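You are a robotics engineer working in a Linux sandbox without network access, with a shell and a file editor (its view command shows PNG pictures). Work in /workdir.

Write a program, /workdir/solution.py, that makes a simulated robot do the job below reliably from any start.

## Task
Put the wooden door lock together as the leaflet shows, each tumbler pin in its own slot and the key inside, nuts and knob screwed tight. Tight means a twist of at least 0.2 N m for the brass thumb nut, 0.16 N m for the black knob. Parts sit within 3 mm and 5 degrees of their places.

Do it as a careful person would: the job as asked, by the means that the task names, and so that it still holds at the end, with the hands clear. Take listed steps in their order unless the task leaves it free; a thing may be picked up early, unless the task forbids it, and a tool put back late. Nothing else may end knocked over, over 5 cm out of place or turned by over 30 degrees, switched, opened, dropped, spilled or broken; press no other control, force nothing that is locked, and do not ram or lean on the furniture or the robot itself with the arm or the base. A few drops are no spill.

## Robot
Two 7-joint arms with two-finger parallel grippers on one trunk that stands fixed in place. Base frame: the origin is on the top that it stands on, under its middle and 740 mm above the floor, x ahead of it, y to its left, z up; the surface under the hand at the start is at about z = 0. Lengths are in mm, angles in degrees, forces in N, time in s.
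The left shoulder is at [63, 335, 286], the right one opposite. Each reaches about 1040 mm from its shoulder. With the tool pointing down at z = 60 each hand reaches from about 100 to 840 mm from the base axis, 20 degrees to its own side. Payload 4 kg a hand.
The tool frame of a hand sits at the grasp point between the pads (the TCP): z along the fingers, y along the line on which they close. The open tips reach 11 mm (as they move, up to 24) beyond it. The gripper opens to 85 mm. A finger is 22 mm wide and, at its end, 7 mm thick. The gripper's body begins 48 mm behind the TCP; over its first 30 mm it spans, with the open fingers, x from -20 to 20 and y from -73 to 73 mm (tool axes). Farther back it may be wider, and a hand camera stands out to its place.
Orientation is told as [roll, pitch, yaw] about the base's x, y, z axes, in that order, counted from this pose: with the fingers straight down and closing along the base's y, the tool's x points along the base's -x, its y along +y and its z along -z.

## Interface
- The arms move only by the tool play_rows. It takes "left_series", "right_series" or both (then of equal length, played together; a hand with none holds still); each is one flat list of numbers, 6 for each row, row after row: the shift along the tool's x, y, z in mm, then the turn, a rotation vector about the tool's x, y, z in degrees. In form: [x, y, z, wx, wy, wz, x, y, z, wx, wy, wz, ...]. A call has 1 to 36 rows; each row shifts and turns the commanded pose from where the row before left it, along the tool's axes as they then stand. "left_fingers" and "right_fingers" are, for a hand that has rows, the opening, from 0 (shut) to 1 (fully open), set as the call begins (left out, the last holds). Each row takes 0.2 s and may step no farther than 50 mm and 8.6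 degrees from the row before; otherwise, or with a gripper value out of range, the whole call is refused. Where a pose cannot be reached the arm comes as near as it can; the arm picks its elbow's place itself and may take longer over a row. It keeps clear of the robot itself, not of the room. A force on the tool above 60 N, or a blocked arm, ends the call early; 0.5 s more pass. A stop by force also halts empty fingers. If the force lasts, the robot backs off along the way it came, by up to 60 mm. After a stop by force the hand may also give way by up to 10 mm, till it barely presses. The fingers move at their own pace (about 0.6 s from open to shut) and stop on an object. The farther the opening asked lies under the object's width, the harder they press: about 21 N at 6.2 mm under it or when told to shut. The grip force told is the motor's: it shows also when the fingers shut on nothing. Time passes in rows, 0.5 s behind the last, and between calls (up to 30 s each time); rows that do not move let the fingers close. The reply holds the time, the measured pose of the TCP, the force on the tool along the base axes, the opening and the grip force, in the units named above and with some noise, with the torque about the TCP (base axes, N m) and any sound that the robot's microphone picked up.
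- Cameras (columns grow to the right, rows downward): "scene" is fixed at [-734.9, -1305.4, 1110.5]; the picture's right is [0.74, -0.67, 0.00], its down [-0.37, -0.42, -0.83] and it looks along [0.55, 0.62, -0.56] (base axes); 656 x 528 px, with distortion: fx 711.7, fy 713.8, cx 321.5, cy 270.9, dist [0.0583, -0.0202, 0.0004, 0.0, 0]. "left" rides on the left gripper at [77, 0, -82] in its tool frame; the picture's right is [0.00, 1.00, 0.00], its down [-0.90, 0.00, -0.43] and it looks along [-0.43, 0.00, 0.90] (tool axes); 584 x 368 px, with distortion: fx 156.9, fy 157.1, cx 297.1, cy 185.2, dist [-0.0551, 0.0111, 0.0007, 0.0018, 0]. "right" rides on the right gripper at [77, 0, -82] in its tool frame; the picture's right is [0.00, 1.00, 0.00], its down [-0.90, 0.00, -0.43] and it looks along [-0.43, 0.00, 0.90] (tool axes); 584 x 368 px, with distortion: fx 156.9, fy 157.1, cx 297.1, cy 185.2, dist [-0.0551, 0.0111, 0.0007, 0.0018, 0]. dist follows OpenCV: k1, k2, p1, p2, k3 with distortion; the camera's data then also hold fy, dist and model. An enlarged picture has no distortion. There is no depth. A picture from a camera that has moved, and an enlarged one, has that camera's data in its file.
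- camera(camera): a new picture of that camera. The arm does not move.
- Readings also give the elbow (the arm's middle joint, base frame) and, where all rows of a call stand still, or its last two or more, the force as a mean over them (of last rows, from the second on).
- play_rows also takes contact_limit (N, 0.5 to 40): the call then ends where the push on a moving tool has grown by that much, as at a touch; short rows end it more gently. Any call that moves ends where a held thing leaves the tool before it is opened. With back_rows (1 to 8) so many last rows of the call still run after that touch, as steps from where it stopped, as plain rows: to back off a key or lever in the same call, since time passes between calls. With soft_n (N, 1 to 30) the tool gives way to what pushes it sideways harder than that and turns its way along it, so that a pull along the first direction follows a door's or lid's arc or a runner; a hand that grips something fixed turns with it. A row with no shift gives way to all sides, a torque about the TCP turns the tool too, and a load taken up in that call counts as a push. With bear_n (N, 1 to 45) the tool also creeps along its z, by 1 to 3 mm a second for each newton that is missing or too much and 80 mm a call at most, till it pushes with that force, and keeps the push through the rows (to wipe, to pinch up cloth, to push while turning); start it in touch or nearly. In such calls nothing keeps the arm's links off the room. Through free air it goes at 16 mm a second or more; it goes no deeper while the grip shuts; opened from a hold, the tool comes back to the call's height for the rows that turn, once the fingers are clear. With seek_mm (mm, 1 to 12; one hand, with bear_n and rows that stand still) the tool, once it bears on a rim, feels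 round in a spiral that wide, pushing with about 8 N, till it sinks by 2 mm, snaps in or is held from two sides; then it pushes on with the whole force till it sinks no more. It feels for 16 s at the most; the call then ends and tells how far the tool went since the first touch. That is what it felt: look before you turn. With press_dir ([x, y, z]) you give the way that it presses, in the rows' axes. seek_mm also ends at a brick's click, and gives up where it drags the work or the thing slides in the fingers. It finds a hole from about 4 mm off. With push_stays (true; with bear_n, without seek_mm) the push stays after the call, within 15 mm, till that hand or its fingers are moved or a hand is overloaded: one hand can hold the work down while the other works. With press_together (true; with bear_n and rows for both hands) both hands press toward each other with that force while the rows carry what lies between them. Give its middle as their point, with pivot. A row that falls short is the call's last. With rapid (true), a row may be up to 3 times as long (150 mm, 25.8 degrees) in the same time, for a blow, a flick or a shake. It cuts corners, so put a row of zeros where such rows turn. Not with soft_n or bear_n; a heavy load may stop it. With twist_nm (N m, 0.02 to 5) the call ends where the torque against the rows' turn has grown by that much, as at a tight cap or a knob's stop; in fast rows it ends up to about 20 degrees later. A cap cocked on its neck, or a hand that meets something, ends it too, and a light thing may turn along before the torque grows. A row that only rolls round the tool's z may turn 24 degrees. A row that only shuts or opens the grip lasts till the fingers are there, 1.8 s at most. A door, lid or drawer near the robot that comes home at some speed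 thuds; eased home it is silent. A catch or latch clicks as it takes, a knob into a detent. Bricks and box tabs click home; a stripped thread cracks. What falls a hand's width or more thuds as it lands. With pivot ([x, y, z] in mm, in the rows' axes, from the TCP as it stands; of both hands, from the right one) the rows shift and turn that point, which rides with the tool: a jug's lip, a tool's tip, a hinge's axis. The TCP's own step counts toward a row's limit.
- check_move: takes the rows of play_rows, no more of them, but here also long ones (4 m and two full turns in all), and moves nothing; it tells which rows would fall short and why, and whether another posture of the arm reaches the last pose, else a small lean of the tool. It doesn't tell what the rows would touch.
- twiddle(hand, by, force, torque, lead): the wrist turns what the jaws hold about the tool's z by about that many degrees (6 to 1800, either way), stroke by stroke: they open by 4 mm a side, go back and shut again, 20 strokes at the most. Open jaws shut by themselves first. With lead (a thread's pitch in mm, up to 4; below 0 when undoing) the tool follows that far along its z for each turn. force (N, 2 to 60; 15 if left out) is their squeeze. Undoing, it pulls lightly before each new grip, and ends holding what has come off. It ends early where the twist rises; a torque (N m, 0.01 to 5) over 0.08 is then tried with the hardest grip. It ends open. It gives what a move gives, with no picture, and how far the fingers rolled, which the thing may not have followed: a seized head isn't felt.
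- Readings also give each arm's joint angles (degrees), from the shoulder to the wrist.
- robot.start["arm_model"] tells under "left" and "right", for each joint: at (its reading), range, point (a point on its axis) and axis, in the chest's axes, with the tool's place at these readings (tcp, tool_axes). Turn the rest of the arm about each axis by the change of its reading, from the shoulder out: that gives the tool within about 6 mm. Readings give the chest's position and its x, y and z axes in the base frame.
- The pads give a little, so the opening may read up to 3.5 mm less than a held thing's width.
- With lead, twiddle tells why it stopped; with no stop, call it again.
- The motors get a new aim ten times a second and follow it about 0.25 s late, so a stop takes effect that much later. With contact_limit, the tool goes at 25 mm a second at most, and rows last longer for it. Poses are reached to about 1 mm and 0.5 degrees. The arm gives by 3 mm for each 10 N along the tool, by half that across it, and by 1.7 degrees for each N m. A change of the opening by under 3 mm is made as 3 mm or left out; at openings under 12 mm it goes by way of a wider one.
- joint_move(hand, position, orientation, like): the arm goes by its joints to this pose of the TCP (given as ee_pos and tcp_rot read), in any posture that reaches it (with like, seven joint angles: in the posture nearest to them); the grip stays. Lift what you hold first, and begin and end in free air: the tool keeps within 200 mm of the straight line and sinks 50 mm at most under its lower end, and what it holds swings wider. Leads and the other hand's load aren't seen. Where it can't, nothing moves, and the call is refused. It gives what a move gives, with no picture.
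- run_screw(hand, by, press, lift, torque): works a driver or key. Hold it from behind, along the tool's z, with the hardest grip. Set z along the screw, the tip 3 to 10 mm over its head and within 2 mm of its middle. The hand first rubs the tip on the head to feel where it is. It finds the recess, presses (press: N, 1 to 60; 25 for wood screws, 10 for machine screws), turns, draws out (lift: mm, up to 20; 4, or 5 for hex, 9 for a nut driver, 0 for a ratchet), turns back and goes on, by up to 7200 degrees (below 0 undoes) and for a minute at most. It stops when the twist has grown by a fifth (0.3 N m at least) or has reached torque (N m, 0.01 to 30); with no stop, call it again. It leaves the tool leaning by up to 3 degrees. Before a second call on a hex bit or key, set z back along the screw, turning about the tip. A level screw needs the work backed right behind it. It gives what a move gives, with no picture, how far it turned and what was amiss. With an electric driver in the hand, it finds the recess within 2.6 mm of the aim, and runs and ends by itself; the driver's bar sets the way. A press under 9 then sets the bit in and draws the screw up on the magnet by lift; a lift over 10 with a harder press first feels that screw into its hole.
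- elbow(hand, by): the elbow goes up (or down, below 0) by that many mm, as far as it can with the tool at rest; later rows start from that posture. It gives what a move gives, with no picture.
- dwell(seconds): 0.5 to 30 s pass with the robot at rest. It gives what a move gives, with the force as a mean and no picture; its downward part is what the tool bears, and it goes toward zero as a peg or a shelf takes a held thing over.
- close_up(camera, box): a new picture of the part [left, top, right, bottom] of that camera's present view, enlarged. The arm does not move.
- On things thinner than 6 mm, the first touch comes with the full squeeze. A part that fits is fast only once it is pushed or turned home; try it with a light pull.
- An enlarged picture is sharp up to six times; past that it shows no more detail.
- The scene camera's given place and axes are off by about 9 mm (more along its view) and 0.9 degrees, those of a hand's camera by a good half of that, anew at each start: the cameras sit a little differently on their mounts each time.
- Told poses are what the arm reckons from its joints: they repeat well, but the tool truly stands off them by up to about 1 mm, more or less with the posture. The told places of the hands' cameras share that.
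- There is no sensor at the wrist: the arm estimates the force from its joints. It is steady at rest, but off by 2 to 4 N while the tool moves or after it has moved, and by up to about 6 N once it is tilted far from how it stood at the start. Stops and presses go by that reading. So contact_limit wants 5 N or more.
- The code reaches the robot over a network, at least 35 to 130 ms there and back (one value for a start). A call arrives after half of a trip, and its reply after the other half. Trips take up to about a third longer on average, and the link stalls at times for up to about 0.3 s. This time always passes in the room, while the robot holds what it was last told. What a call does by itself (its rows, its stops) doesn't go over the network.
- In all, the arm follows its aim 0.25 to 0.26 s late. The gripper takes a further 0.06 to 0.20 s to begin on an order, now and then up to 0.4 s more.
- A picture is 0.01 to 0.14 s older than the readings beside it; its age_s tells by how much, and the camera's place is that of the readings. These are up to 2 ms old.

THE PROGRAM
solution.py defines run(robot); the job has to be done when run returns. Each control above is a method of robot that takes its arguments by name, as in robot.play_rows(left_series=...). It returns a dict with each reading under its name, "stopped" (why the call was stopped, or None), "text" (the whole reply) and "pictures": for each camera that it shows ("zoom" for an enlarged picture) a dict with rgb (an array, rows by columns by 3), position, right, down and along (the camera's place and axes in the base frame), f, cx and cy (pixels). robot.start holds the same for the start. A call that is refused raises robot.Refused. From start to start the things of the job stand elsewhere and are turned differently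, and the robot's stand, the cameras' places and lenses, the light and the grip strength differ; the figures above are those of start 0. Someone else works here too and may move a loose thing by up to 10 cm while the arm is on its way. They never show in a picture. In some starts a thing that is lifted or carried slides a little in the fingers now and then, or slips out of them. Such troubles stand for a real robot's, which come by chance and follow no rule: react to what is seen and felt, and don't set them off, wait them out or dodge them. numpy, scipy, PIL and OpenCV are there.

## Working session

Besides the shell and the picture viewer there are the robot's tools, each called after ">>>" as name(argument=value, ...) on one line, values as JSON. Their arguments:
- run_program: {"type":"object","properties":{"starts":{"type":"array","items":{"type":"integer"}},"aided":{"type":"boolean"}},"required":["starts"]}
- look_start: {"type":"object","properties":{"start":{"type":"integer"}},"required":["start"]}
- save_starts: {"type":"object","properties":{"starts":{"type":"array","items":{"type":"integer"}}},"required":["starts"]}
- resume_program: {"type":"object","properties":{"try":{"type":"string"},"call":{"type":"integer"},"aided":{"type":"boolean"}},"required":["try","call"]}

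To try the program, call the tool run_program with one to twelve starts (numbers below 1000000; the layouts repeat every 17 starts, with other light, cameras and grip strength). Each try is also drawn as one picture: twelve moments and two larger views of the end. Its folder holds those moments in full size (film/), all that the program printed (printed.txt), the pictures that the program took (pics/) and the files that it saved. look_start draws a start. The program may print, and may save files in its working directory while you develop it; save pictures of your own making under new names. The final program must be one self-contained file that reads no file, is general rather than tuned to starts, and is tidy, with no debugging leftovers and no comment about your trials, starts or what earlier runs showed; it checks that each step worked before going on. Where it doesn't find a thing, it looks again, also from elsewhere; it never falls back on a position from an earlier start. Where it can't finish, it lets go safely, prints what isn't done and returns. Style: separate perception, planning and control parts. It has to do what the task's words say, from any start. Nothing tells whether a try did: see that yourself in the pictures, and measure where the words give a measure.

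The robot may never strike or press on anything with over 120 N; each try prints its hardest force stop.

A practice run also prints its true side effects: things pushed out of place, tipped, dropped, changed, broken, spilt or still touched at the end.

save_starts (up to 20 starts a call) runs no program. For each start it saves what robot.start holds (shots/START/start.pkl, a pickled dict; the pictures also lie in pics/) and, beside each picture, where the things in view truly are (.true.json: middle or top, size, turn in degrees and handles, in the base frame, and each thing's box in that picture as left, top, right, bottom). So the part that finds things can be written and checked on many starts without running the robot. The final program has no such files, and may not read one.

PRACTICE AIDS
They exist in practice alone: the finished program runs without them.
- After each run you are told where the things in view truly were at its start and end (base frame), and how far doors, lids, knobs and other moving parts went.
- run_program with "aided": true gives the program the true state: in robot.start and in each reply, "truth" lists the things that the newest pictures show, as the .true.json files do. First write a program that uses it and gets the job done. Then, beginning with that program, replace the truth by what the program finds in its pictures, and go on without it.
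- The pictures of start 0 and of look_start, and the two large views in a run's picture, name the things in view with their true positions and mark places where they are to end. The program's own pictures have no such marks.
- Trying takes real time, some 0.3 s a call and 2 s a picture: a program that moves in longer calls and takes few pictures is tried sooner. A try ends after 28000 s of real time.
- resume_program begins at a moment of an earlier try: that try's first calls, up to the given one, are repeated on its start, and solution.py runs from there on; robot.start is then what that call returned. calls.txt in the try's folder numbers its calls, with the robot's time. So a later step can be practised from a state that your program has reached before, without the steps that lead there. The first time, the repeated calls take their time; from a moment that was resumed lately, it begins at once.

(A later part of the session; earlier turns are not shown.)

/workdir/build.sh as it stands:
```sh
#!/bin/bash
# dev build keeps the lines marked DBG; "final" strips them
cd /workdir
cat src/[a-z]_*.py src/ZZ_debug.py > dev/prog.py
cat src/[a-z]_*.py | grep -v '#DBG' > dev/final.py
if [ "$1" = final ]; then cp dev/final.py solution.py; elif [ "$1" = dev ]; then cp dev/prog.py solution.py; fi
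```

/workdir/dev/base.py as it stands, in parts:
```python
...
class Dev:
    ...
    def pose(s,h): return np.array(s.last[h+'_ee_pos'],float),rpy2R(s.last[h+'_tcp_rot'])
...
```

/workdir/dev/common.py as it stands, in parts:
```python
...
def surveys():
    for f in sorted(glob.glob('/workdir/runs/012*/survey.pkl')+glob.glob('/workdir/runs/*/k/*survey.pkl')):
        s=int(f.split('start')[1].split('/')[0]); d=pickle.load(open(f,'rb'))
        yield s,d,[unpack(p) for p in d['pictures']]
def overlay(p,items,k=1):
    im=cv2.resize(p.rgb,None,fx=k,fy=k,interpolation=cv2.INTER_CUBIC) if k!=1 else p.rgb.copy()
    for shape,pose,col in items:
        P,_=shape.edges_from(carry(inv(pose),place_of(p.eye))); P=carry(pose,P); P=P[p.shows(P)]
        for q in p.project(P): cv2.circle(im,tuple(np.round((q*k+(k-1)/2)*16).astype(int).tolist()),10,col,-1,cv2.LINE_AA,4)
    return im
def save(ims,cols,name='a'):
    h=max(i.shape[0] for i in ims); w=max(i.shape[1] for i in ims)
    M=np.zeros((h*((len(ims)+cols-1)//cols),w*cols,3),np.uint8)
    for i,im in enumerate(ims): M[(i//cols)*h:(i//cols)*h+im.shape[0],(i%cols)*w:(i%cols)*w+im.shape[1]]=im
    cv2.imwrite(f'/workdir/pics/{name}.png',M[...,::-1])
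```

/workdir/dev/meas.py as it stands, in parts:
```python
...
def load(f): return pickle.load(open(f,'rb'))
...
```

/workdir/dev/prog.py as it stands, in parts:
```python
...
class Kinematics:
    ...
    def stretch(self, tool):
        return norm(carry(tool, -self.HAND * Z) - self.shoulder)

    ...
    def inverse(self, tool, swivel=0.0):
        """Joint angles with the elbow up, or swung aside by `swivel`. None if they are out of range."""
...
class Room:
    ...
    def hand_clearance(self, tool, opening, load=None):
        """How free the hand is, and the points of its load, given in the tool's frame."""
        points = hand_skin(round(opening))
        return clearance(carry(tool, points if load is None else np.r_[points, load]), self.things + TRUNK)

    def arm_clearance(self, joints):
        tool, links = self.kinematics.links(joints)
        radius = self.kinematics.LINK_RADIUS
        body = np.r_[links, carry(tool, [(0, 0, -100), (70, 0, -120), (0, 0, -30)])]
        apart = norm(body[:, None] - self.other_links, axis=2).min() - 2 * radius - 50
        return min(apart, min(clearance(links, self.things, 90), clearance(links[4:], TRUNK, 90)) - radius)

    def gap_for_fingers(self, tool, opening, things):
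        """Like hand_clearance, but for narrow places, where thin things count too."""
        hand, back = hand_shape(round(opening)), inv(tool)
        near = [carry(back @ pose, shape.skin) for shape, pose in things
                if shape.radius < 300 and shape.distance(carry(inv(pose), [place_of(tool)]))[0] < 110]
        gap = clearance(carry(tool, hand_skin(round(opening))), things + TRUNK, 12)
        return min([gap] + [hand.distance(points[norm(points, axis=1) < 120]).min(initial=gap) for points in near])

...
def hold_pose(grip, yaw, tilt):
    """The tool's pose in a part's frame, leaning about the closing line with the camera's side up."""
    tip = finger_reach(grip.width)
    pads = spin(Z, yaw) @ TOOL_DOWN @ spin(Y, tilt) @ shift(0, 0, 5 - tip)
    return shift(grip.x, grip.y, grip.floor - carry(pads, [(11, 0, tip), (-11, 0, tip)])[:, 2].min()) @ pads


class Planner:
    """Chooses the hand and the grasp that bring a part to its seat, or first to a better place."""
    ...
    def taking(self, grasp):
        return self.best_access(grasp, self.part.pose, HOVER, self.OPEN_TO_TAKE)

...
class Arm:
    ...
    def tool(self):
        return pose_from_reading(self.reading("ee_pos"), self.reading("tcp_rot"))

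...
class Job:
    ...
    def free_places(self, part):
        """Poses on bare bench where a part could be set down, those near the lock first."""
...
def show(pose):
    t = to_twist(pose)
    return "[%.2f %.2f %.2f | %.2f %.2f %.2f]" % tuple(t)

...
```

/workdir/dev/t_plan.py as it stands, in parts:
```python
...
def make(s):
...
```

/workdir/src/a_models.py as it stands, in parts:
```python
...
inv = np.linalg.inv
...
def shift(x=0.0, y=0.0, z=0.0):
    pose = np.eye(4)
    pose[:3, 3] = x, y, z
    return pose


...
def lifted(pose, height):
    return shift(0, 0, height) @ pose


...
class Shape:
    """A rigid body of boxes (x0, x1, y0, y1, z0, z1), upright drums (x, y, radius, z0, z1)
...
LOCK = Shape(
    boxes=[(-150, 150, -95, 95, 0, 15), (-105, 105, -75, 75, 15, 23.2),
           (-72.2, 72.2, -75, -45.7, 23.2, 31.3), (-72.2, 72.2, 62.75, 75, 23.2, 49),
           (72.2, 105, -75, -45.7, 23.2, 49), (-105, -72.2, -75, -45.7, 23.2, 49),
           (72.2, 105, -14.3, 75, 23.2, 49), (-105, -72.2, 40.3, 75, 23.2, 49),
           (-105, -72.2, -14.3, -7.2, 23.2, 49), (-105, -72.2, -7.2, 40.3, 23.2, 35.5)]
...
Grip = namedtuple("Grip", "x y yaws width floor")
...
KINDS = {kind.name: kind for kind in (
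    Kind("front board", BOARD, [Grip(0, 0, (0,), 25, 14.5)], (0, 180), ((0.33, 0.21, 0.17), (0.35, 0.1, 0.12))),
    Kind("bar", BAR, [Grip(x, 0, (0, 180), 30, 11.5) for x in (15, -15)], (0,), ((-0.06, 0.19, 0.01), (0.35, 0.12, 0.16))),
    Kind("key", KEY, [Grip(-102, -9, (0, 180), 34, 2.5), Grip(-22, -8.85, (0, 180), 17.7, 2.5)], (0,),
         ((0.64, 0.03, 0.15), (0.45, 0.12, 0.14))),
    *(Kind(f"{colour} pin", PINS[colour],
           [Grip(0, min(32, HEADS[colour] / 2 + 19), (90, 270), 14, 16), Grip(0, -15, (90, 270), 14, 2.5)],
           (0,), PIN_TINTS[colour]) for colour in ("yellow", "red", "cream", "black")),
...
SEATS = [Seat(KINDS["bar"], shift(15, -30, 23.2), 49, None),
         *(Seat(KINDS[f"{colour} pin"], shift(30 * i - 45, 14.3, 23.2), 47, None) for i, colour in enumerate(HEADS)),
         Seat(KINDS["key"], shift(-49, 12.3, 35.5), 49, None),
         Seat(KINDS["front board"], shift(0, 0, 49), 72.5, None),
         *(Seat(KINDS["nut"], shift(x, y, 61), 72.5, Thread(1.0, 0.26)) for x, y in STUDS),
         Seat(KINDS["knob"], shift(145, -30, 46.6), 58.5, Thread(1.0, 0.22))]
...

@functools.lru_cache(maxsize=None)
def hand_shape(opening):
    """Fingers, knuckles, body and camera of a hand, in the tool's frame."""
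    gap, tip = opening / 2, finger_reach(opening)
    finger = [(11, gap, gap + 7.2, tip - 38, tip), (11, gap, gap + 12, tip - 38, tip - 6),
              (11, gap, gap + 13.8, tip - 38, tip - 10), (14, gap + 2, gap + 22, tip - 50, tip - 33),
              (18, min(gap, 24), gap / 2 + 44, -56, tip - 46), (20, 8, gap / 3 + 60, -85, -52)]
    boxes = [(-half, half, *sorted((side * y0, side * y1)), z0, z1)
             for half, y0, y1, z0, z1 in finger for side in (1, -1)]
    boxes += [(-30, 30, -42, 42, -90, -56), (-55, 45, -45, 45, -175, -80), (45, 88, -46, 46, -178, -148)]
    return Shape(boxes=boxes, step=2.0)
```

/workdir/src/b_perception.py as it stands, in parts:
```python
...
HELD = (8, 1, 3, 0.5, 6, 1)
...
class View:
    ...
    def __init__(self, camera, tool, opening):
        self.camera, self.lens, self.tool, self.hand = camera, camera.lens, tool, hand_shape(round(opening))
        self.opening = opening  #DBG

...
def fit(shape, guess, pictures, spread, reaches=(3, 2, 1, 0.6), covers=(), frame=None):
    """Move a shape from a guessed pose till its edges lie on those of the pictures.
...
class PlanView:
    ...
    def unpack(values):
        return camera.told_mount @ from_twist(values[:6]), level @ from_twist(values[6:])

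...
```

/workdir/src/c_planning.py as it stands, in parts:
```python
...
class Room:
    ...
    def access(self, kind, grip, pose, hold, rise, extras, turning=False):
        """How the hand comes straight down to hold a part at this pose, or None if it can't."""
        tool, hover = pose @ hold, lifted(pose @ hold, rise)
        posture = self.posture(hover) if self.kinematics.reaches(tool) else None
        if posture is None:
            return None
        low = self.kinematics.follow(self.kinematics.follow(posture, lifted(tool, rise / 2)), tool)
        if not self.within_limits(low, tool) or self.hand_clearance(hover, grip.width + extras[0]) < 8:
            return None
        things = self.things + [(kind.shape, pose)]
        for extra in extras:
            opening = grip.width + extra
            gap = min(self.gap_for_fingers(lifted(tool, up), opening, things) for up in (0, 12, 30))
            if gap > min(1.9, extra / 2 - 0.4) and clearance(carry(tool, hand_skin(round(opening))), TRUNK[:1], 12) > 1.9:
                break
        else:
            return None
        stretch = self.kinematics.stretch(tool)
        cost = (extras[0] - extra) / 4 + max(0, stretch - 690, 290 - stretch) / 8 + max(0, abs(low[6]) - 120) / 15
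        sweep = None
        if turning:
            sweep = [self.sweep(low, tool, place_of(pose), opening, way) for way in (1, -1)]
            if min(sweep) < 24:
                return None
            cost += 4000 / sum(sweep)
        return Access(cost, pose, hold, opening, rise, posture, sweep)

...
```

```bash
cd /workdir/dev; cat > t_dbg.py <<'E'
from t_plan import *
job=make(2); seat=SEATS[2]; part=[p for p in job.parts if p.kind is seat.kind][0]
P=Planner({side: job.room(arm, part) for side, arm in job.arms.items()},{side: arm.joints for side, arm in job.arms.items()}, part, seat, job.lock)
for g in P.grasps:
    if g[0]=='left':
        room=P.rooms['left']; tool=part.pose@hold_pose(*g[1:]); j=room.kinematics.inverse(lifted(tool,65))
        print(g[1].y,g[2:],bool(P.taking(g)),round(room.kinematics.stretch(tool)),None if j is None else (j.round(),round(room.arm_clearance(j))),round(room.hand_clearance(lifted(tool,65),34)),round(room.gap_for_fingers(tool,34,room.things),1))
print(len(job.free_places(part)))
E
python t_dbg.py
```

```text
32 (90, 0) False 618 (array([ 16.,  52.,  -0.,  63.,   0.,  65., 151.]), 33) -3 -5.3
32 (270, 0) False 618 (array([ 16.,  52.,  -0.,  63.,  -0.,  65., -29.]), 33) -3 -5.3
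-15 (90, 0) False 576 (array([ 18.,  47.,   0.,  75.,   0.,  57., 149.]), 44) -3 -12.7
-15 (270, 0) False 576 (array([ 18.,  47.,   0.,  75.,  -0.,  57., -31.]), 44) -3 -12.7
32 (90, 12) False 678 (array([ 13.,  62.,   0.,  42.,  -5.,  87., 155.]), 4) -2 -1.9
32 (270, 12) False 559 (array([ 19.,  45.,   0.,  79.,   9.,  46., -38.]), 44) -3 -9.0
-15 (90, 12) False 635 (array([ 15.,  55.,   0.,  59.,  -6.,  77., 154.]), 31) -5 -9.7
-15 (270, 12) False 519 (array([ 22.,  41.,   0.,  89.,  11.,  40., -43.]), 44) 3 -10.4
32 (90, -12) False 559 (array([ 19.,  45.,   0.,  79.,   9.,  46., 142.]), 44) -3 -9.0
32 (270, -12) False 678 (array([ 13.,  62.,   0.,  42.,  -5.,  87., -25.]), 4) -17 -17.3
-15 (90, -12) False 519 (array([ 22.,  41.,  -0.,  89.,  11.,  40., 137.]), 44) 3 -10.4
-15 (270, -12) False 635 (array([ 15.,  55.,  -0.,  59.,  -6.,  77., -26.]), 31) -5 -9.7
32 (90, 25) False 740 None -22 -21.8
32 (270, 25) False 499 (array([ 24.,  40.,  -0.,  94.,  31.,  29., -62.]), 44) -3 -11.6
-15 (90, 25) False 697 (array([ 12.,  68.,  -0.,  35., -11., 100., 155.]), -18) -6 -8.7
-15 (270, 25) False 462 (array([ 27.,  38.,  -0., 102.,  40.,  25., -74.]), 44) 8 -4.4
32 (90, -25) False 499 (array([ 24.,  40.,   0.,  94.,  31.,  29., 118.]), 44) -3 -11.6
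32 (270, -25) False 740 None -52 -52.4
-15 (90, -25) False 462 (array([ 27.,  38.,   0., 102.,  40.,  25., 106.]), 44) 8 -4.4
-15 (270, -25) False 697 (array([ 12.,  68.,   0.,  35., -11., 100., -25.]), -18) -7 -8.7
32 (90, 35) False 785 None -46 -45.6
32 (270, 35) False 459 (array([  28.,   40.,   -0.,  103.,   68.,   24., -101.]), 44) 3 -12.7
-15 (90, 35) False 742 None -5 -5.9
-15 (270, 35) False 425 (array([  32.,   38.,    0.,  110.,   79.,   24., -117.]), 44) 15 -4.4
32 (90, 45) False 826 None -65 -64.9
32 (270, 45) False 428 (array([  31.,   41.,   -0.,  110.,  103.,   30., -139.]), 44) 3 -11.0
-15 (90, 45) False 783 None -19 -19.1
-15 (270, 45) False 397 (array([  36.,   41.,    0.,  117.,  107.,   34., -150.]), 44) 18 -4.4
32 (90, 55) False 863 None -79 -78.9
32 (270, 55) False 407 (array([  35.,   46.,    0.,  116.,  119.,   44., -160.]), 44) 2 -11.3
-15 (90, 55) False 820 None -33 -33.1
-15 (270, 55) False 381 None 20 -3.4
32 (90, 63) False 889 None -86 -79.7
32 (270, 63) False 401 (array([ 38.,  51.,  -0., 118., -56., -56.,  10.]), 44) 2 -9.6
-15 (90, 63) False 847 None -40 -40.3
-15 (270, 63) False 378 (array([ 43.,  52.,   0., 123., -58., -61.,   4.]), 44) 20 -7.3
146
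```

```bash
cd /workdir; python - <<'E'
a=open('src/a_models.py').read()
a=a.replace("(90, 270), 14, 16), Grip(0, -15, (90, 270), 14, 2.5)],","(90, 270), 14, 16), Grip(0, -15, (90, 270), 14, 2.5),\n            Grip(0, 0, (0, 180), 76, 2.5)],")
open('src/a_models.py','w').write(a)
c=open('src/c_planning.py').read()
c=c.replace("self.hand_clearance(hover, grip.width + extras[0]) < 8","self.hand_clearance(hover, min(grip.width + extras[0], 85)) < 8")
c=c.replace("            opening = grip.width + extra\n","            opening = min(grip.width + extra, 85)\n")
open('src/c_planning.py','w').write(c)
E
./build.sh dev; cd dev; python t_plan.py 2
```

```text
2 41s bar:l red:r(r6) cre:lt12>(o9) cre:r(r4) bla:l(r4) yel:l(r4) key:l fro:r nut:l240 nut:l240 nut:r240 nut:r240 kno:l240
```

>>> run_program(starts=[0,1,9])

```text
start 0: the program ran to its end; ended at 154 s after 69 calls; force stops 0; side effects: none; picture: runs/014_start0/film.png
truly, at the start (base frame, mm): notched sliding bar middle [447.0, 275.0, 18.0], turned 3.0 degrees; red tumbler pin middle [469.0, 53.0, 12.0], turned -162.0 degrees; cream tumbler pin middle [180.0, 76.0, 12.0], turned 168.0 degrees; black tumbler pin middle [366.0, 193.0, 12.0], turned 105.0 degrees; yellow tumbler pin middle [500.0, -41.0, 12.0], turned -51.0 degrees; toothed wooden key middle [295.0, -24.0, 6.0], turned 4.0 degrees; lock front board middle [216.0, -513.0, 15.0], turned -59.0 degrees; brass thumb nut middle [489.0, -383.0, 7.0], turned -28.0 degrees; brass thumb nut middle [498.0, -466.0, 7.0], turned -67.0 degrees; brass thumb nut middle [498.0, -239.0, 7.0], turned -20.0 degrees; brass thumb nut middle [185.0, -256.0, 7.0], turned 135.0 degrees; black knob middle [207.0, 239.0, 16.0], turned 56.0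 degrees; lock leaflet middle [678.0, -223.0, 133.0], turned -89.0 degrees
truly, at the end (base frame, mm): notched sliding bar middle [315.0, -255.0, 42.0], turned -90.0 degrees; red tumbler pin middle [465.0, 63.0, 12.0], turned -162.0 degrees; cream tumbler pin middle [180.0, 76.0, 12.0], turned 168.0 degrees; black tumbler pin middle [366.0, 193.0, 12.0], turned 105.0 degrees; yellow tumbler pin middle [500.0, -41.0, 12.0], turned -51.0 degrees; toothed wooden key middle [295.0, -24.0, 6.0], turned 4.0 degrees; lock front board middle [216.0, -513.0, 15.0], turned -59.0 degrees; brass thumb nut middle [489.0, -383.0, 7.0], turned -28.0 degrees; brass thumb nut middle [498.0, -466.0, 7.0], turned -67.0 degrees; brass thumb nut middle [498.0, -239.0, 7.0], turned -20.0 degrees; brass thumb nut middle [185.0, -256.0, 7.0], turned 135.0 degrees; black knob middle [207.0, 239.0, 16.0], turned 56.0 degrees; lock leaflet middle [678.0, -223.0, 133.0], turned -89.0 degrees
the left arm was stopped: stopped in row 5 (left hand): the held thing left the tool; the commanded pose is now the measured one

start 1: the program ran to its end; ended at 178 s after 107 calls; force stops 0; side effects: lock tumbler red is still touched; picture: runs/014_start1/film.png
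truly, at the start (base frame, mm): notched sliding bar middle [162.0, 78.0, 18.0], turned 94.0 degrees; red tumbler pin middle [263.0, 105.0, 12.0], turned -95.0 degrees; cream tumbler pin middle [80.0, -24.0, 12.0], turned -169.0 degrees; black tumbler pin middle [444.0, 145.0, 12.0], turned 14.0 degrees; yellow tumbler pin middle [249.0, 154.0, 12.0], turned -114.0 degrees; toothed wooden key middle [359.0, 53.0, 6.0], turned -90.0 degrees; lock front board middle [933.0, -72.0, 15.0], turned 115.0 degrees; brass thumb nut middle [676.0, 152.0, 7.0], turned -80.0 degrees; brass thumb nut middle [527.0, 135.0, 7.0], turned -27.0 degrees; brass thumb nut middle [729.0, -200.0, 7.0], turned -138.0 degrees; brass thumb nut middle [782.0, -106.0, 7.0], turned 98.0 degrees; black knob middle [72.0, 122.0, 16.0], turned -59.0 degrees; lock leaflet middle [481.0, 313.0, 133.0], turned 1.0 degrees
truly, at the end (base frame, mm): notched sliding bar middle [605.0, -35.0, 42.0], turned 0.0 degrees; red tumbler pin middle [548.0, 0.0, 54.0], turned -2.0 degrees; cream tumbler pin middle [80.0, -24.0, 12.0], turned -169.0 degrees; black tumbler pin middle [444.0, 145.0, 12.0], turned 14.0 degrees; yellow tumbler pin middle [249.0, 154.0, 12.0], turned -114.0 degrees; toothed wooden key middle [359.0, 53.0, 6.0], turned -90.0 degrees; lock front board middle [933.0, -72.0, 15.0], turned 115.0 degrees; brass thumb nut middle [676.0, 152.0, 7.0], turned -80.0 degrees; brass thumb nut middle [527.0, 135.0, 7.0], turned -27.0 degrees; brass thumb nut middle [729.0, -200.0, 7.0], turned -138.0 degrees; brass thumb nut middle [782.0, -106.0, 7.0], turned 98.0 degrees; black knob middle [72.0, 122.0, 16.0], turned -59.0 degrees; lock leaflet middle [481.0, 313.0, 133.0], turned 1.0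 degrees
the red pin doesn't go in

start 9: the program ran to its end; ended at 189 s after 95 calls; force stops 0; side effects: none; picture: runs/014_start9/film.png
truly, at the start (base frame, mm): notched sliding bar middle [360.0, 271.0, 18.0], turned -1.0 degrees; red tumbler pin middle [167.0, 54.0, 12.0], turned -117.0 degrees; cream tumbler pin middle [475.0, 355.0, 12.0], turned 94.0 degrees; black tumbler pin middle [241.0, 347.0, 12.0], turned -71.0 degrees; yellow tumbler pin middle [331.0, 192.0, 12.0], turned 107.0 degrees; toothed wooden key middle [403.0, 48.0, 6.0], turned -170.0 degrees; lock front board middle [302.0, -462.0, 15.0], turned 73.0 degrees; brass thumb nut middle [575.0, -429.0, 7.0], turned -132.0 degrees; brass thumb nut middle [496.0, -275.0, 7.0], turned 27.0 degrees; brass thumb nut middle [470.0, -73.0, 7.0], turned -99.0 degrees; brass thumb nut middle [494.0, -175.0, 7.0], turned 33.0 degrees; black knob middle [323.0, 409.0, 16.0], turned -80.0 degrees; lock leaflet middle [641.0, -85.0, 133.0], turned -89.0 degrees
truly, at the end (base frame, mm): notched sliding bar middle [315.0, -155.0, 42.0], turned -90.0 degrees; red tumbler pin middle [360.0, -95.0, 36.0], turned -90.0 degrees; cream tumbler pin middle [497.0, 323.0, 12.0], turned 11.0 degrees; black tumbler pin middle [241.0, 347.0, 12.0], turned -71.0 degrees; yellow tumbler pin middle [331.0, 192.0, 12.0], turned 107.0 degrees; toothed wooden key middle [403.0, 48.0, 6.0], turned -170.0 degrees; lock front board middle [302.0, -462.0, 15.0], turned 73.0 degrees; brass thumb nut middle [575.0, -429.0, 7.0], turned -132.0 degrees; brass thumb nut middle [496.0, -275.0, 7.0], turned 27.0 degrees; brass thumb nut middle [470.0, -73.0, 7.0], turned -99.0 degrees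; brass thumb nut middle [494.0, -175.0, 7.0], turned 33.0 degrees; black knob middle [323.0, 409.0, 16.0], turned -80.0 degrees; lock leaflet middle [641.0, -85.0, 133.0], turned -89.0 degrees; louvre slat middle [320.0, -760.0, 30.0], turned 76.0 degrees
the left arm was stopped: stopped (left hand): the held thing left the tool; the commanded pose is now the measured one
```

```bash
cd /workdir; for s in 0 1 9; do echo == $s; cut -c1-170 runs/014_start$s/log.txt | grep -v kept; done
```

```text
== 0
    0.0 #2 lock [341.31 -241.57 -0.25 | -0.64 -0.20 -89.82] 0.93
   35.9 #11 mount [-3.12 2.25 -1.26 | -0.34 0.32 0.39] [344.71 -240.25 -0.09 | -0.00 0.00 -90.06] [0.15 0.16 0.16 0.16]
   64.2 #20 mount [-2.79 2.15 -4.54 | 0.19 -0.03 0.17] [345.55 -239.62 -0.00 | 0.00 0.00 -90.07] [0.12 0.18 0.26 0.19]
   88.2 #36 stock front board [216.53 -513.81 -0.37 | 0.01 0.04 -59.36] 0.87
   88.2 #36 stock bar [446.92 276.58 -0.22 | 0.04 -0.02 2.65] 0.93
   88.2 #36 stock key [294.64 -23.06 -0.25 | -0.11 -0.01 4.13] 0.95
   88.2 #36 stock yellow pin [500.58 -40.34 -0.05 | 0.04 0.06 -50.80] 0.98
   88.2 #36 stock red pin [469.13 53.30 -0.10 | 0.02 -0.01 -161.71] 0.97
   88.2 #36 stock cream pin [180.32 77.08 0.01 | 0.06 -0.02 168.30] 0.87
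   88.2 #36 stock black pin [365.60 193.77 -0.08 | -0.02 0.00 104.98] 0.94
   88.2 #36 stock nut [489.52 -381.93 0.05 | -0.01 0.00 -90.06] 0.99
   88.2 #36 stock nut [498.15 -466.16 -0.04 | -0.01 -0.01 -90.07] 0.97
   88.2 #36 stock nut [185.26 -255.47 -0.08 | -0.00 0.01 -90.06] 0.97
   88.2 #36 stock nut [498.84 -238.19 0.00 | -0.01 -0.01 -90.07] 0.96
   88.2 #36 stock knob [206.64 241.44 -0.05 | -0.02 -0.02 -90.06] 0.63
   88.2 #36 PLAN bar left  tilt 0.0 2.41 50 40 None
  120.0 #39 resting bar [-0.30 -1.70 -0.11 | 0.07 0.17 0.01] 0.92
  123.4 #42 resting bar [-0.21 0.11 -0.28 | 0.09 0.23 -0.04] 0.97
  125.1 #43 gripped 30.0 20.9
  126.7 #45 held bar [-0.19 0.16 0.06 | 0.08 -0.54 0.27] 0.91 30.0
  130.8 #48 held bar [0.07 -0.07 -0.79 | -0.17 0.80 -0.04] 0.91 30.0
  130.8 #49 lockfit [0.58 -0.81 0.26 | 0.01 0.04 0.03] 0.97
  130.8 #49 off [0.36 0.52 69.62 | -0.29 -0.91 0.01]
  132.3 #51 held bar [0.75 -0.14 2.53 | -0.04 -3.01 -0.15] 0.92 30.0
  132.3 #52 lockfit [0.29 -0.75 0.25 | 0.05 0.04 -0.02] 0.97
  132.3 #52 off [-1.06 0.25 26.64 | -0.09 2.60 0.31]
  138.1 #55 down False [0.38 0.10 0.69 | 0.02 0.10 -0.09] [-1.1, 1.5, 4.5]
  138.1 #56 held bar [-0.13 0.03 0.38 | 0.10 -0.34 0.07] 0.94 30.0
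  138.1 #56 seated [0.05 0.12 0.21 | 0.13 0.44 -0.15]
  143.0 #61 CHECK bar [0.20 0.54 -0.17 | 0.79 0.39 -0.09] 0.91
  143.0 #61 PLAN red pin left  tilt 0.0 4.6 34 20 None
  147.5 #64 resting red pin [0.89 -0.08 -0.73 | -0.12 0.14 0.09] 1.0
  150.9 #67 resting red pin [-0.11 -0.06 -0.58 | -0.23 -0.08 0.01] 0.99
  152.2 #68 gripped 14.0 21.2
  153.7 #69   play left stopped in row 5 (left hand): the held thing left the tool; the commanded pose is now the measured one [0.2, 0.3, 0.4] [-0.07, -0.15, 0.04] 0.0
  153.7 #69 FAILED the left arm was stopped: stopped in row 5 (left hand): the held thing left the tool; the commanded pose is now the measured one
== 1
    0.0 #2 lock [591.45 -2.22 -6.04 | 0.15 -0.01 0.39] 0.88
   32.1 #11 mount [0.15 1.12 -2.96 | -0.19 -0.37 0.21] [590.21 -4.48 -0.02 | 0.00 -0.01 0.02] [0.09 0.12 0.19 0.18]
   57.6 #20 mount [-7.02 0.70 -1.07 | 0.17 0.13 0.37] [590.03 -3.99 -0.02 | 0.00 -0.00 0.13] [0.12 0.15 0.08 0.14]
   76.0 #35 stock front board [933.29 -71.60 0.20 | -0.21 -0.07 115.28] 0.66
   76.0 #35 stock bar [162.66 78.29 -0.42 | 0.27 0.13 94.11] 0.9
   76.0 #35 stock key [359.57 54.86 0.15 | -0.03 -0.02 -89.75] 0.92
   76.0 #35 stock yellow pin [249.78 154.40 0.04 | -0.03 0.05 -114.38] 0.79
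   76.0 #35 stock red pin [264.42 105.73 -0.02 | -0.02 -0.01 -95.03] 0.81
   76.0 #35 stock cream pin [79.68 -23.95 0.01 | -0.06 0.06 -168.32] 0.93
   76.0 #35 stock black pin [443.94 146.75 -0.04 | -0.01 -0.01 13.94] 0.78
   76.0 #35 stock nut [728.78 -199.56 0.09 | 0.01 -0.00 0.14] 0.77
   76.0 #35 stock nut [677.06 153.35 -0.03 | 0.00 -0.00 0.13] 0.74
   76.0 #35 stock nut [781.44 -104.35 -0.09 | 0.01 0.02 0.14] 0.72
   76.0 #35 stock nut [527.76 135.26 0.06 | 0.02 -0.00 0.14] 0.63
   76.0 #35 stock knob [72.06 122.53 -0.06 | -0.03 0.02 0.12] 0.82
   76.0 #35 PLAN bar right  tilt 0.0 3.9 50 40 None
  111.5 #38 resting bar [-0.27 1.23 -0.34 | 0.07 -0.04 -0.13] 0.93
  115.1 #41 resting bar [0.30 -0.32 -0.49 | -0.09 0.09 0.01] 0.86
  116.9 #42 gripped 29.9 25.2
  118.5 #44 held bar [0.98 0.25 0.10 | -0.23 -1.19 0.05] 0.76 29.9
  122.7 #47 held bar [-0.91 -0.21 -0.10 | -0.14 0.99 0.08] 0.74 29.9
  122.7 #48 lockfit [-0.54 -0.54 -0.23 | 0.07 -0.07 0.06] 0.96
  122.7 #48 off [0.28 0.53 68.60 | -0.13 -1.03 -0.23]
  124.4 #50 held bar [0.09 -0.01 -0.28 | -0.07 -0.38 0.06] 0.73 29.9
  124.4 #51 lockfit [-0.56 -0.81 0.23 | -0.02 -0.05 0.11] 0.92
  124.4 #51 off [0.34 0.02 29.44 | 0.19 0.33 -0.33]
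  130.2 #54 down False [0.22 0.27 0.94 | -0.11 0.33 -0.03] [-1.7, -2.7, 6.3]
  130.2 #55 held bar [-0.32 -0.02 0.23 | -0.08 0.42 0.12] 0.74 29.9
  130.2 #55 seated [0.15 0.28 0.60 | -0.19 -0.09 -0.15]
  135.0 #60 CHECK bar [0.30 0.83 -0.12 | 0.09 0.29 -0.15] 0.83
  135.0 #60 PLAN red pin right  tilt 0.0 7.17 28 20 None
  140.9 #63 resting red pin [1.15 -2.06 -0.90 | -0.04 -0.16 -0.04] 0.99
  144.4 #66 resting red pin [0.03 0.13 -0.45 | -0.07 0.04 -0.06] 0.96
  145.6 #67 gripped 13.9 26.0
  147.2 #69 held red pin [1.33 -0.06 -1.05 | 0.07 0.43 -0.20] 0.62 13.9
  154.9 #72 held red pin [0.31 -0.04 -0.32 | 0.04 0.17 -0.07] 0.66 13.9
  154.9 #73 lockfit [0.34 -0.69 0.03 | 0.02 -0.09 0.03] 0.92
  154.9 #73 off [-0.56 1.15 68.88 | 0.08 0.11 0.11]
  156.6 #75 held red pin [1.11 -0.28 -1.63 | -0.04 -0.51 0.11] 0.84 13.9
  156.6 #76 lockfit [0.39 -0.62 0.05 | 0.01 -0.10 0.04] 0.94
  156.6 #76 off [-0.67 0.86 29.40 | -0.43 0.09 -0.02]
  160.4 #78   play right stopped in row 10 (right hand): the force on the tool changed by as much as was asked; the commanded pose now lies on the row's line, as far alon
  160.4 #78 down True [0.18 0.41 10.84 | -0.03 -0.21 -0.02] [-1.6, -0.7, 1.9]
  160.4 #79 held red pin [1.05 -0.26 -1.80 | 0.06 3.35 -0.79] 0.71 13.9
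  160.4 #79 seated [0.20 3.66 11.34 | 3.32 -0.16 0.78]
  161.9 #81 held red pin [1.69 -0.29 -2.74 | 0.24 -0.37 -0.08] 0.76 13.9
  161.9 #82 lockfit [0.43 -0.57 0.45 | 0.01 -0.12 0.05] 0.93
  161.9 #82 off [0.06 4.53 38.96 | 2.84 0.00 0.85]
  163.1 #84 held red pin [2.58 -0.30 -0.47 | 0.18 -1.73 0.11] 0.72 13.9
  163.1 #85 lockfit [0.46 -0.66 0.20 | -0.01 -0.12 0.04] 0.93
  163.1 #85 off [-0.43 2.32 29.51 | -1.66 0.13 -0.27]
  166.2 #87   play right stopped in row 6 (right hand): the force on the tool changed by as much as was asked; the commanded pose now lies on the row's line, as far along
  166.2 #87 down True [-0.04 0.90 20.06 | -0.27 0.10 -0.27] [-0.9, -1.4, 3.0]
  166.2 #88 held red pin [1.88 -0.14 -2.34 | 0.41 -8.10 -0.23] 0.72 13.9
  166.2 #88 seated [-0.42 -1.51 25.19 | -8.36 0.67 -0.13]
  167.8 #90 held red pin [-0.32 0.12 0.46 | -0.02 -0.18 0.18] 0.74 13.9
  167.8 #91 lockfit [0.56 -0.78 0.51 | 0.02 -0.09 0.03] 0.93
  167.8 #91 off [-0.46 -2.24 35.03 | -8.47 0.63 -0.30]
  169.3 #93 held red pin [2.73 -0.55 -4.30 | 0.28 -0.36 -0.41] 0.69 13.9
  169.3 #94 lockfit [0.28 -0.82 0.07 | 0.01 -0.04 0.01] 0.96
  169.3 #94 off [-0.12 3.05 34.07 | -0.34 0.17 0.41]
  171.9 #96   play right stopped in row 4 (right hand): the force on the tool changed by as much as was asked; the commanded pose now lies on the row's line, as far along
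  171.9 #96 down True [-0.13 0.10 25.74 | -0.25 -0.13 -0.13] [-1.0, -0.2, 2.6]
  171.9 #97 held red pin [0.93 0.36 1.23 | 0.24 5.22 -1.13] 0.63 13.9
  171.9 #97 seated [0.59 3.50 23.46 | 4.95 -0.17 1.14]
  173.2 #99 held red pin [0.04 -0.22 -2.58 | 0.08 -10.54 0.62] 0.72 13.9
  173.2 #100 lockfit [0.57 -0.31 0.45 | 0.16 -0.09 0.02] 0.95
  173.2 #100 off [-0.16 -1.42 40.64 | -5.52 0.27 0.36]
  174.5 #102 held red pin [2.90 -0.64 -4.35 | -0.01 0.31 -0.07] 0.62 13.9
  174.5 #103 lockfit [0.49 -0.79 0.02 | 0.10 -0.04 0.02] 0.93
  174.5 #103 off [0.09 2.44 33.92 | 0.24 -0.14 -0.12]
  176.9 #105   play right stopped in row 3 (right hand): the force on the tool changed by as much as was asked; the commanded pose now lies on the row's line, as far alon
  176.9 #105 down True [-0.76 0.87 30.97 | 0.05 0.06 0.03] [-1.3, -0.7, 3.1]
  176.9 #106 held red pin [1.00 -0.01 -1.98 | 0.04 -1.64 0.12] 0.66 13.9
  176.9 #106 seated [-0.87 0.88 33.47 | -1.59 0.18 -0.12]
  178.1 #107 FAILED the red pin doesn't go in
== 9
    0.0 #2 lock [337.68 -143.89 6.26 | -0.62 0.18 -90.26] 0.95
   32.7 #11 mount [2.57 0.43 5.50 | -0.62 0.22 -0.07] [345.43 -140.31 0.01 | 0.01 -0.00 -90.12] [0.15 0.24 0.18 0.13]
   61.8 #20 mount [-3.40 1.73 0.65 | -0.09 -0.34 0.15] [345.52 -139.82 -0.00 | 0.01 -0.00 -90.07] [0.17 0.14 0.14 0.17]
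   91.2 #35 stock front board [302.01 -461.69 -0.01 | -0.13 -0.07 72.98] 0.83
   91.2 #35 stock bar [361.26 271.12 -0.10 | 0.22 0.05 -0.85] 0.94
   91.2 #35 stock key [403.46 47.95 0.38 | 0.03 -0.12 -169.82] 0.68
   91.2 #35 stock yellow pin [331.64 191.42 0.08 | 0.04 -0.06 106.55] 0.72
   91.2 #35 stock red pin [167.40 53.63 -0.17 | 0.00 -0.00 -117.52] 0.87
   91.2 #35 stock cream pin [475.55 355.57 -0.06 | -0.00 0.03 93.36] 0.91
   91.2 #35 stock black pin [241.22 347.00 -0.03 | -0.02 -0.06 -71.27] 0.87
   91.2 #35 stock nut [495.35 -174.22 0.03 | 0.03 0.02 -90.06] 0.8
   91.2 #35 stock nut [497.18 -274.51 0.06 | 0.03 0.02 -90.06] 0.79
   91.2 #35 stock nut [471.12 -73.11 0.03 | 0.00 -0.00 -90.07] 0.78
   91.2 #35 stock nut [575.59 -429.28 0.10 | 0.01 -0.01 -90.07] 0.74
   91.2 #35 stock knob [323.00 408.58 -0.08 | 0.00 -0.01 -90.11] 0.75
   91.2 #35 PLAN bar left  tilt 0.0 2.64 50 40 None
  121.6 #38 resting bar [-0.61 -0.50 -0.67 | 0.02 0.05 -0.12] 0.94
  125.2 #41 resting bar [-0.30 -0.00 -0.70 | 0.02 0.11 0.01] 0.98
  127.0 #42 gripped 29.9 40.6
  128.7 #44 held bar [0.03 0.16 0.43 | -0.02 -0.88 -0.06] 0.92 29.9
  132.6 #47 held bar [1.07 -0.02 1.10 | -0.30 -1.83 0.13] 0.92 29.9
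  132.6 #48 lockfit [0.07 -1.27 -1.07 | 0.13 0.09 0.00] 0.97
  132.6 #48 off [-0.10 0.43 67.90 | -0.34 1.71 -0.20]
  134.3 #50 held bar [-0.39 -0.20 0.81 | -0.16 -0.38 -0.11] 0.95 29.9
  134.3 #51 lockfit [0.20 -0.18 0.26 | 0.16 0.06 0.02] 0.97
  134.3 #51 off [-1.06 -0.90 27.11 | -0.23 0.42 -0.10]
  140.1 #54 down False [0.04 -0.12 0.34 | -0.03 0.32 0.01] [-1.2, 0.7, 3.6]
  140.1 #55 held bar [0.08 -0.04 0.01 | -0.03 -0.13 0.04] 0.94 29.9
  140.1 #55 seated [0.03 -0.11 0.30 | -0.07 0.45 -0.04]
  145.1 #60 CHECK bar [0.13 1.01 -0.47 | 1.33 0.17 -0.08] 0.88
  145.1 #60 PLAN red pin left  tilt 0.0 4.37 34 20 None
  151.7 #63 resting red pin [0.56 -0.76 -0.93 | -0.08 -0.03 -0.08] 0.98
  155.2 #66 resting red pin [0.08 -0.35 -1.00 | -0.22 -0.03 0.08] 1.0
  156.6 #67 gripped 14.0 41.0
  158.2 #69 held red pin [-0.08 0.41 0.11 | 0.15 0.31 0.09] 0.92 14.0
  161.9 #72 held red pin [0.04 0.03 -0.08 | 0.09 0.02 0.02] 0.9 14.0
  161.9 #73 lockfit [0.75 -0.28 -0.03 | 0.04 -0.03 -0.00] 0.99
  161.9 #73 off [-0.65 1.26 68.50 | -0.01 0.16 -0.05]
  163.6 #75 held red pin [0.40 0.06 0.70 | 0.10 -1.38 -0.07] 0.93 14.0
  163.6 #76 lockfit [0.74 -0.51 0.25 | 0.00 -0.02 0.00] 0.98
  163.6 #76 off [-0.05 -0.23 27.55 | -1.35 0.25 0.01]
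  169.3 #79 down False [0.65 1.07 0.70 | -0.35 -0.05 0.01] [0.9, -0.6, 6.3]
  169.3 #80 held red pin [-0.13 0.02 -0.03 | 0.09 0.46 0.01] 0.93 14.0
  169.3 #80 seated [0.60 1.27 0.52 | 0.11 0.04 -0.00]
  174.8 #85 CHECK red pin [-0.66 0.86 0.36 | 0.17 1.50 0.05] 1.0
  174.8 #85 PLAN cream pin left  tilt 0.0 7.07 34 18 None
  180.4 #88 resting cream pin [-0.85 0.58 -0.43 | 0.05 0.20 0.16] 1.0
  183.9 #91 resting cream pin [0.13 0.18 -0.39 | 0.01 -0.02 -0.04] 0.99
  185.3 #92 gripped 14.0 40.5
  186.9 #94 held cream pin [0.23 0.36 -0.53 | -0.02 -0.35 -0.39] 0.93 14.0
  189.4 #95 FAILED the left arm was stopped: stopped (left hand): the held thing left the tool; the commanded pose is now the measured one
```

```bash
cd /workdir/dev; cat > v.py <<'E'
from common import *
# usage: v.py run_folder cols numbers...
run=sys.argv[1]; ims=[]
for n in sys.argv[3:]:
    f=glob.glob(f'/workdir/runs/{run}/k/{int(n):03d}_*')[0]; d=pickle.load(open(f,'rb'))
    for p in map(unpack,d['pictures']):
        sh=KINDS[d['kind']].shape if 'kind' in d else LOCK
        im=overlay(p,[(sh,d['pose'],(0,255,0))]) if d.get('pose') is not None else p.rgb.copy()
        cv2.putText(im,f.split('/')[-1][:-4],(5,15),0,0.5,(255,255,0),1); ims.append(im)
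save(ims,int(sys.argv[2]))
E
grep kept ../runs/014_start1/log.txt | awk '{printf "%s:%s ", $2,$4}'; python v.py 014_start1 3 13 14 16 17 18 21
```

```text
#35:001_stock #38:002_resting #41:003_resting #44:004_held #47:005_held #48:006_lockfit #50:007_held #51:008_lockfit #55:009_held #60:010_check #63:011_resting #66:012_resting #69:013_held #72:014_held #73:015_lockfit #75:016_held #76:017_lockfit #79:018_held #81:019_held #82:020_lockfit #84:021_held #85:022_lockfit #88:023_held #90:024_held #91:025_lockfit #93:026_held #94:027_lockfit #97:028_held #99:029_held #100:030_lockfit #102:031_held #103:032_lockfit #106:033_held 
```

View /workdir/pics/a.png

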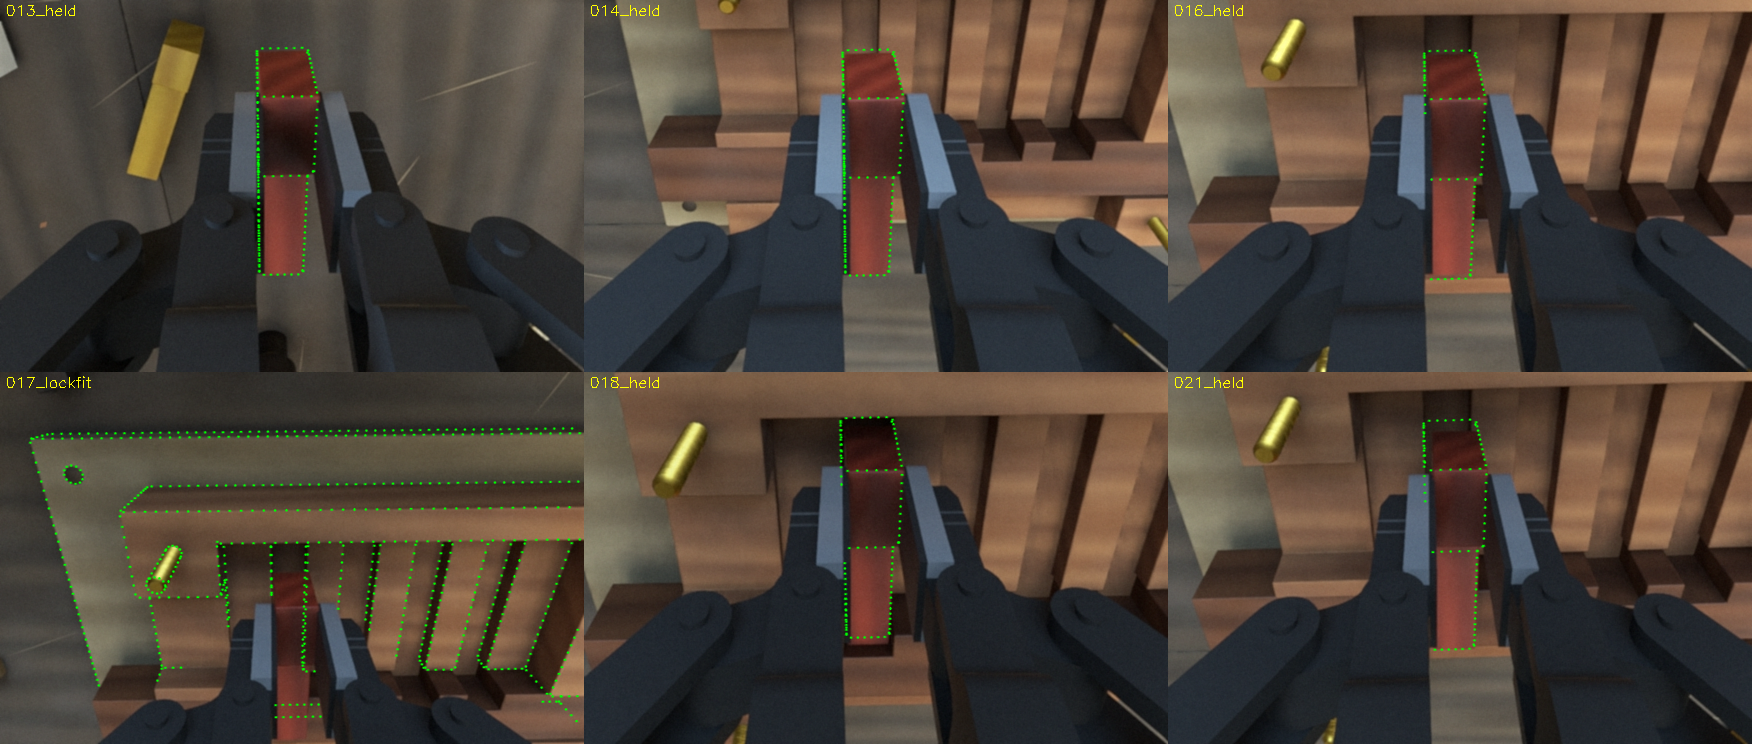

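```bash
cd /workdir; python - <<'E'
b=open('src/b_perception.py').read()
b=b.replace("camera, camera.lens, tool, hand_shape(round(opening))","camera, camera.lens, tool, hand_outline(round(opening))")
open('src/b_perception.py','w').write(b)
a=open('src/a_models.py').read()
a+='''

@functools.lru_cache(maxsize=None)
def hand_outline(opening):
    """The hand with a margin round it, within which its own edges could be taken for a part's."""
    boxes = hand_shape(opening).boxes.copy()
    inner = np.abs(boxes[:, 1]).argmin(1)
    for box, side in zip(boxes[:10], inner):
        box[1, side] = np.sign(box[1].sum()) * min(abs(box[1, side]), opening / 2)
    return Shape(boxes=boxes + (-1.6, 1.6))
'''
open('src/a_models.py','w').write(a)
E
./build.sh; cd dev; cat > t_held.py <<'E'
from common import *
for run in sys.argv[1:]:
    ref=None
    for f in sorted(glob.glob(f'/workdir/runs/{run}/k/*')):
        d=pickle.load(open(f,'rb'))
        if 'resting' in f: ref=None
        if 'held' not in f: continue
        p=unpack(d['pictures'][0]); k=KINDS[d['kind']]
        if ref is None: ref=inv(p.tool)@d['guess']
        pads=p.tool@shift(0,0,18); g=p.tool@ref
        a=fit(k.shape,g,[p],(0.7,1,0.3,0.3,0.3,0.5),(1.5,0.8,0.5),(),pads)
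        b=fit(k.shape,g,[p],HELD,(3,1.5,0.8,0.5),(),pads)
        rel=lambda s: show(inv(pads)@s.pose@inv(g)@pads)
        print(run[-7:],f[-12:-4],k.name[:4],rel(a),round(a.support,2),rel(b),round(b.support,2))
E
python t_held.py 014_start0 014_start1 014_start9
```

```text
_start0 004_held bar [-0.34 0.15 0.04 | 0.06 -0.29 0.24] 0.92 [-0.26 0.15 -0.08 | 0.09 -0.64 0.25] 0.91
_start0 005_held bar [-0.37 0.05 -0.10 | -0.02 -0.07 0.15] 0.9 [-0.03 0.12 -0.75 | -0.13 0.30 0.23] 0.9
_start0 007_held bar [0.20 -0.23 0.11 | -0.02 -0.04 -0.22] 0.69 [-0.17 -0.01 1.77 | -0.02 -2.71 0.06] 0.91
_start0 009_held bar [0.18 -0.10 0.04 | 0.04 -0.04 0.03] 0.77 [-0.15 -0.05 1.95 | 0.17 -3.19 0.15] 0.96
_start1 004_held bar [0.00 0.39 0.15 | -0.07 -0.06 0.08] 0.7 [0.65 0.31 0.06 | -0.12 -1.26 0.05] 0.78
_start1 005_held bar [-0.05 0.14 -0.00 | -0.04 -0.05 0.12] 0.76 [0.08 0.13 -0.35 | -0.16 -0.57 0.12] 0.77
_start1 007_held bar [-0.23 0.13 0.04 | 0.02 -0.09 0.21] 0.75 [-0.13 0.11 -0.24 | 0.04 -0.55 0.22] 0.76
_start1 009_held bar [-0.31 -0.04 -0.02 | -0.06 -0.01 -0.02] 0.76 [-0.03 0.08 -0.24 | -0.08 -0.80 0.32] 0.76
_start1 013_held red  [0.61 0.09 0.10 | 0.03 0.04 -0.12] 0.91 [-0.74 0.42 1.93 | 0.02 -0.56 0.06] 0.98
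_start1 014_held red  [0.08 -0.06 -0.04 | 0.04 0.10 -0.30] 0.88 [0.76 -0.07 0.08 | 0.12 0.07 -0.38] 0.89
_start1 016_held red  [0.68 0.11 0.10 | 0.04 0.01 -0.08] 0.86 [0.08 0.13 0.87 | 0.04 -1.31 -0.03] 0.92
_start1 018_held red  [0.75 -0.06 0.03 | 0.03 -0.13 -0.42] 0.96 [1.18 -0.09 -0.49 | 0.04 -0.00 -0.43] 0.94
_start1 019_held red  [0.64 0.22 0.12 | 0.02 -0.03 -0.17] 0.93 [0.52 0.24 0.08 | 0.14 -1.16 -0.08] 0.92
_start1 021_held red  [0.21 0.45 0.10 | -0.02 0.13 0.18] 0.79 [0.24 0.50 4.09 | -0.06 -3.08 0.14] 1.0
_start1 023_held red  [-0.07 0.71 -0.03 | -0.00 -0.02 -0.52] 0.5 [0.83 0.24 1.62 | -0.03 -4.37 -0.68] 0.71
_start1 024_held red  [-0.07 0.63 -0.03 | -0.01 -0.01 -0.46] 0.54 [-0.97 0.58 0.49 | -0.04 -3.16 -0.21] 0.76
_start1 026_held red  [0.08 0.92 -0.02 | -0.00 -0.02 -0.57] 0.53 [1.14 0.65 0.49 | -0.07 -0.76 -0.79] 0.54
_start1 028_held red  [0.05 0.07 0.01 | -0.01 -0.00 0.02] 0.29 [1.09 0.56 -0.44 | -0.06 2.13 -2.05] 0.47
_start1 029_held red  [0.68 0.08 0.12 | -0.01 0.02 0.02] 0.34 [1.33 0.67 -0.61 | -0.06 1.33 -1.47] 0.48
_start1 031_held red  [0.03 0.57 0.00 | -0.01 -0.01 -0.02] 0.19 [2.16 1.03 -1.04 | -0.07 -2.24 -1.38] 0.41
_start1 033_held red  [0.38 0.67 0.05 | 0.01 0.00 0.03] 0.29 [1.54 1.03 -0.58 | -0.03 -1.98 -1.64] 0.43
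_start9 004_held bar [-0.02 0.25 -0.03 | -0.01 -0.28 0.03] 0.93 [-0.21 0.17 0.36 | -0.04 -0.90 -0.06] 0.94
_start9 005_held bar [0.50 0.17 0.07 | -0.04 -0.08 -0.38] 0.63 [0.27 0.30 1.49 | -0.23 -2.70 0.02] 0.96
_start9 007_held bar [0.14 -0.29 0.06 | -0.02 -0.06 -0.34] 0.67 [-0.30 0.09 2.34 | -0.21 -3.01 -0.04] 0.96
_start9 009_held bar [0.21 0.24 0.04 | -0.01 -0.09 0.18] 0.76 [-0.14 0.03 2.35 | -0.02 -3.18 0.04] 0.92
_start9 013_held red  [0.05 0.30 0.10 | 0.01 0.25 0.07] 1.0 [0.01 0.31 0.11 | 0.04 0.32 0.08] 1.0
_start9 014_held red  [0.05 0.29 0.08 | 0.00 0.24 0.09] 1.0 [0.07 0.30 0.02 | 0.01 0.34 0.10] 1.0
_start9 016_held red  [0.03 0.32 -0.04 | 0.01 -0.07 0.02] 0.92 [0.07 0.31 0.66 | 0.03 -1.02 0.02] 1.0
_start9 018_held red  [0.02 0.28 0.01 | 0.00 0.00 0.03] 0.74 [-0.06 0.28 0.11 | -0.00 -0.04 0.04] 0.74
_start9 022_held crea [0.05 0.33 0.11 | -0.01 -0.06 -0.34] 1.0 [0.13 0.34 -0.54 | -0.01 -0.40 -0.36] 0.95
```

```bash
cd /workdir/dev; python v.py 014_start9 3 4 7 8 16 18 19 21 22 10
```

```text
(no output)
```

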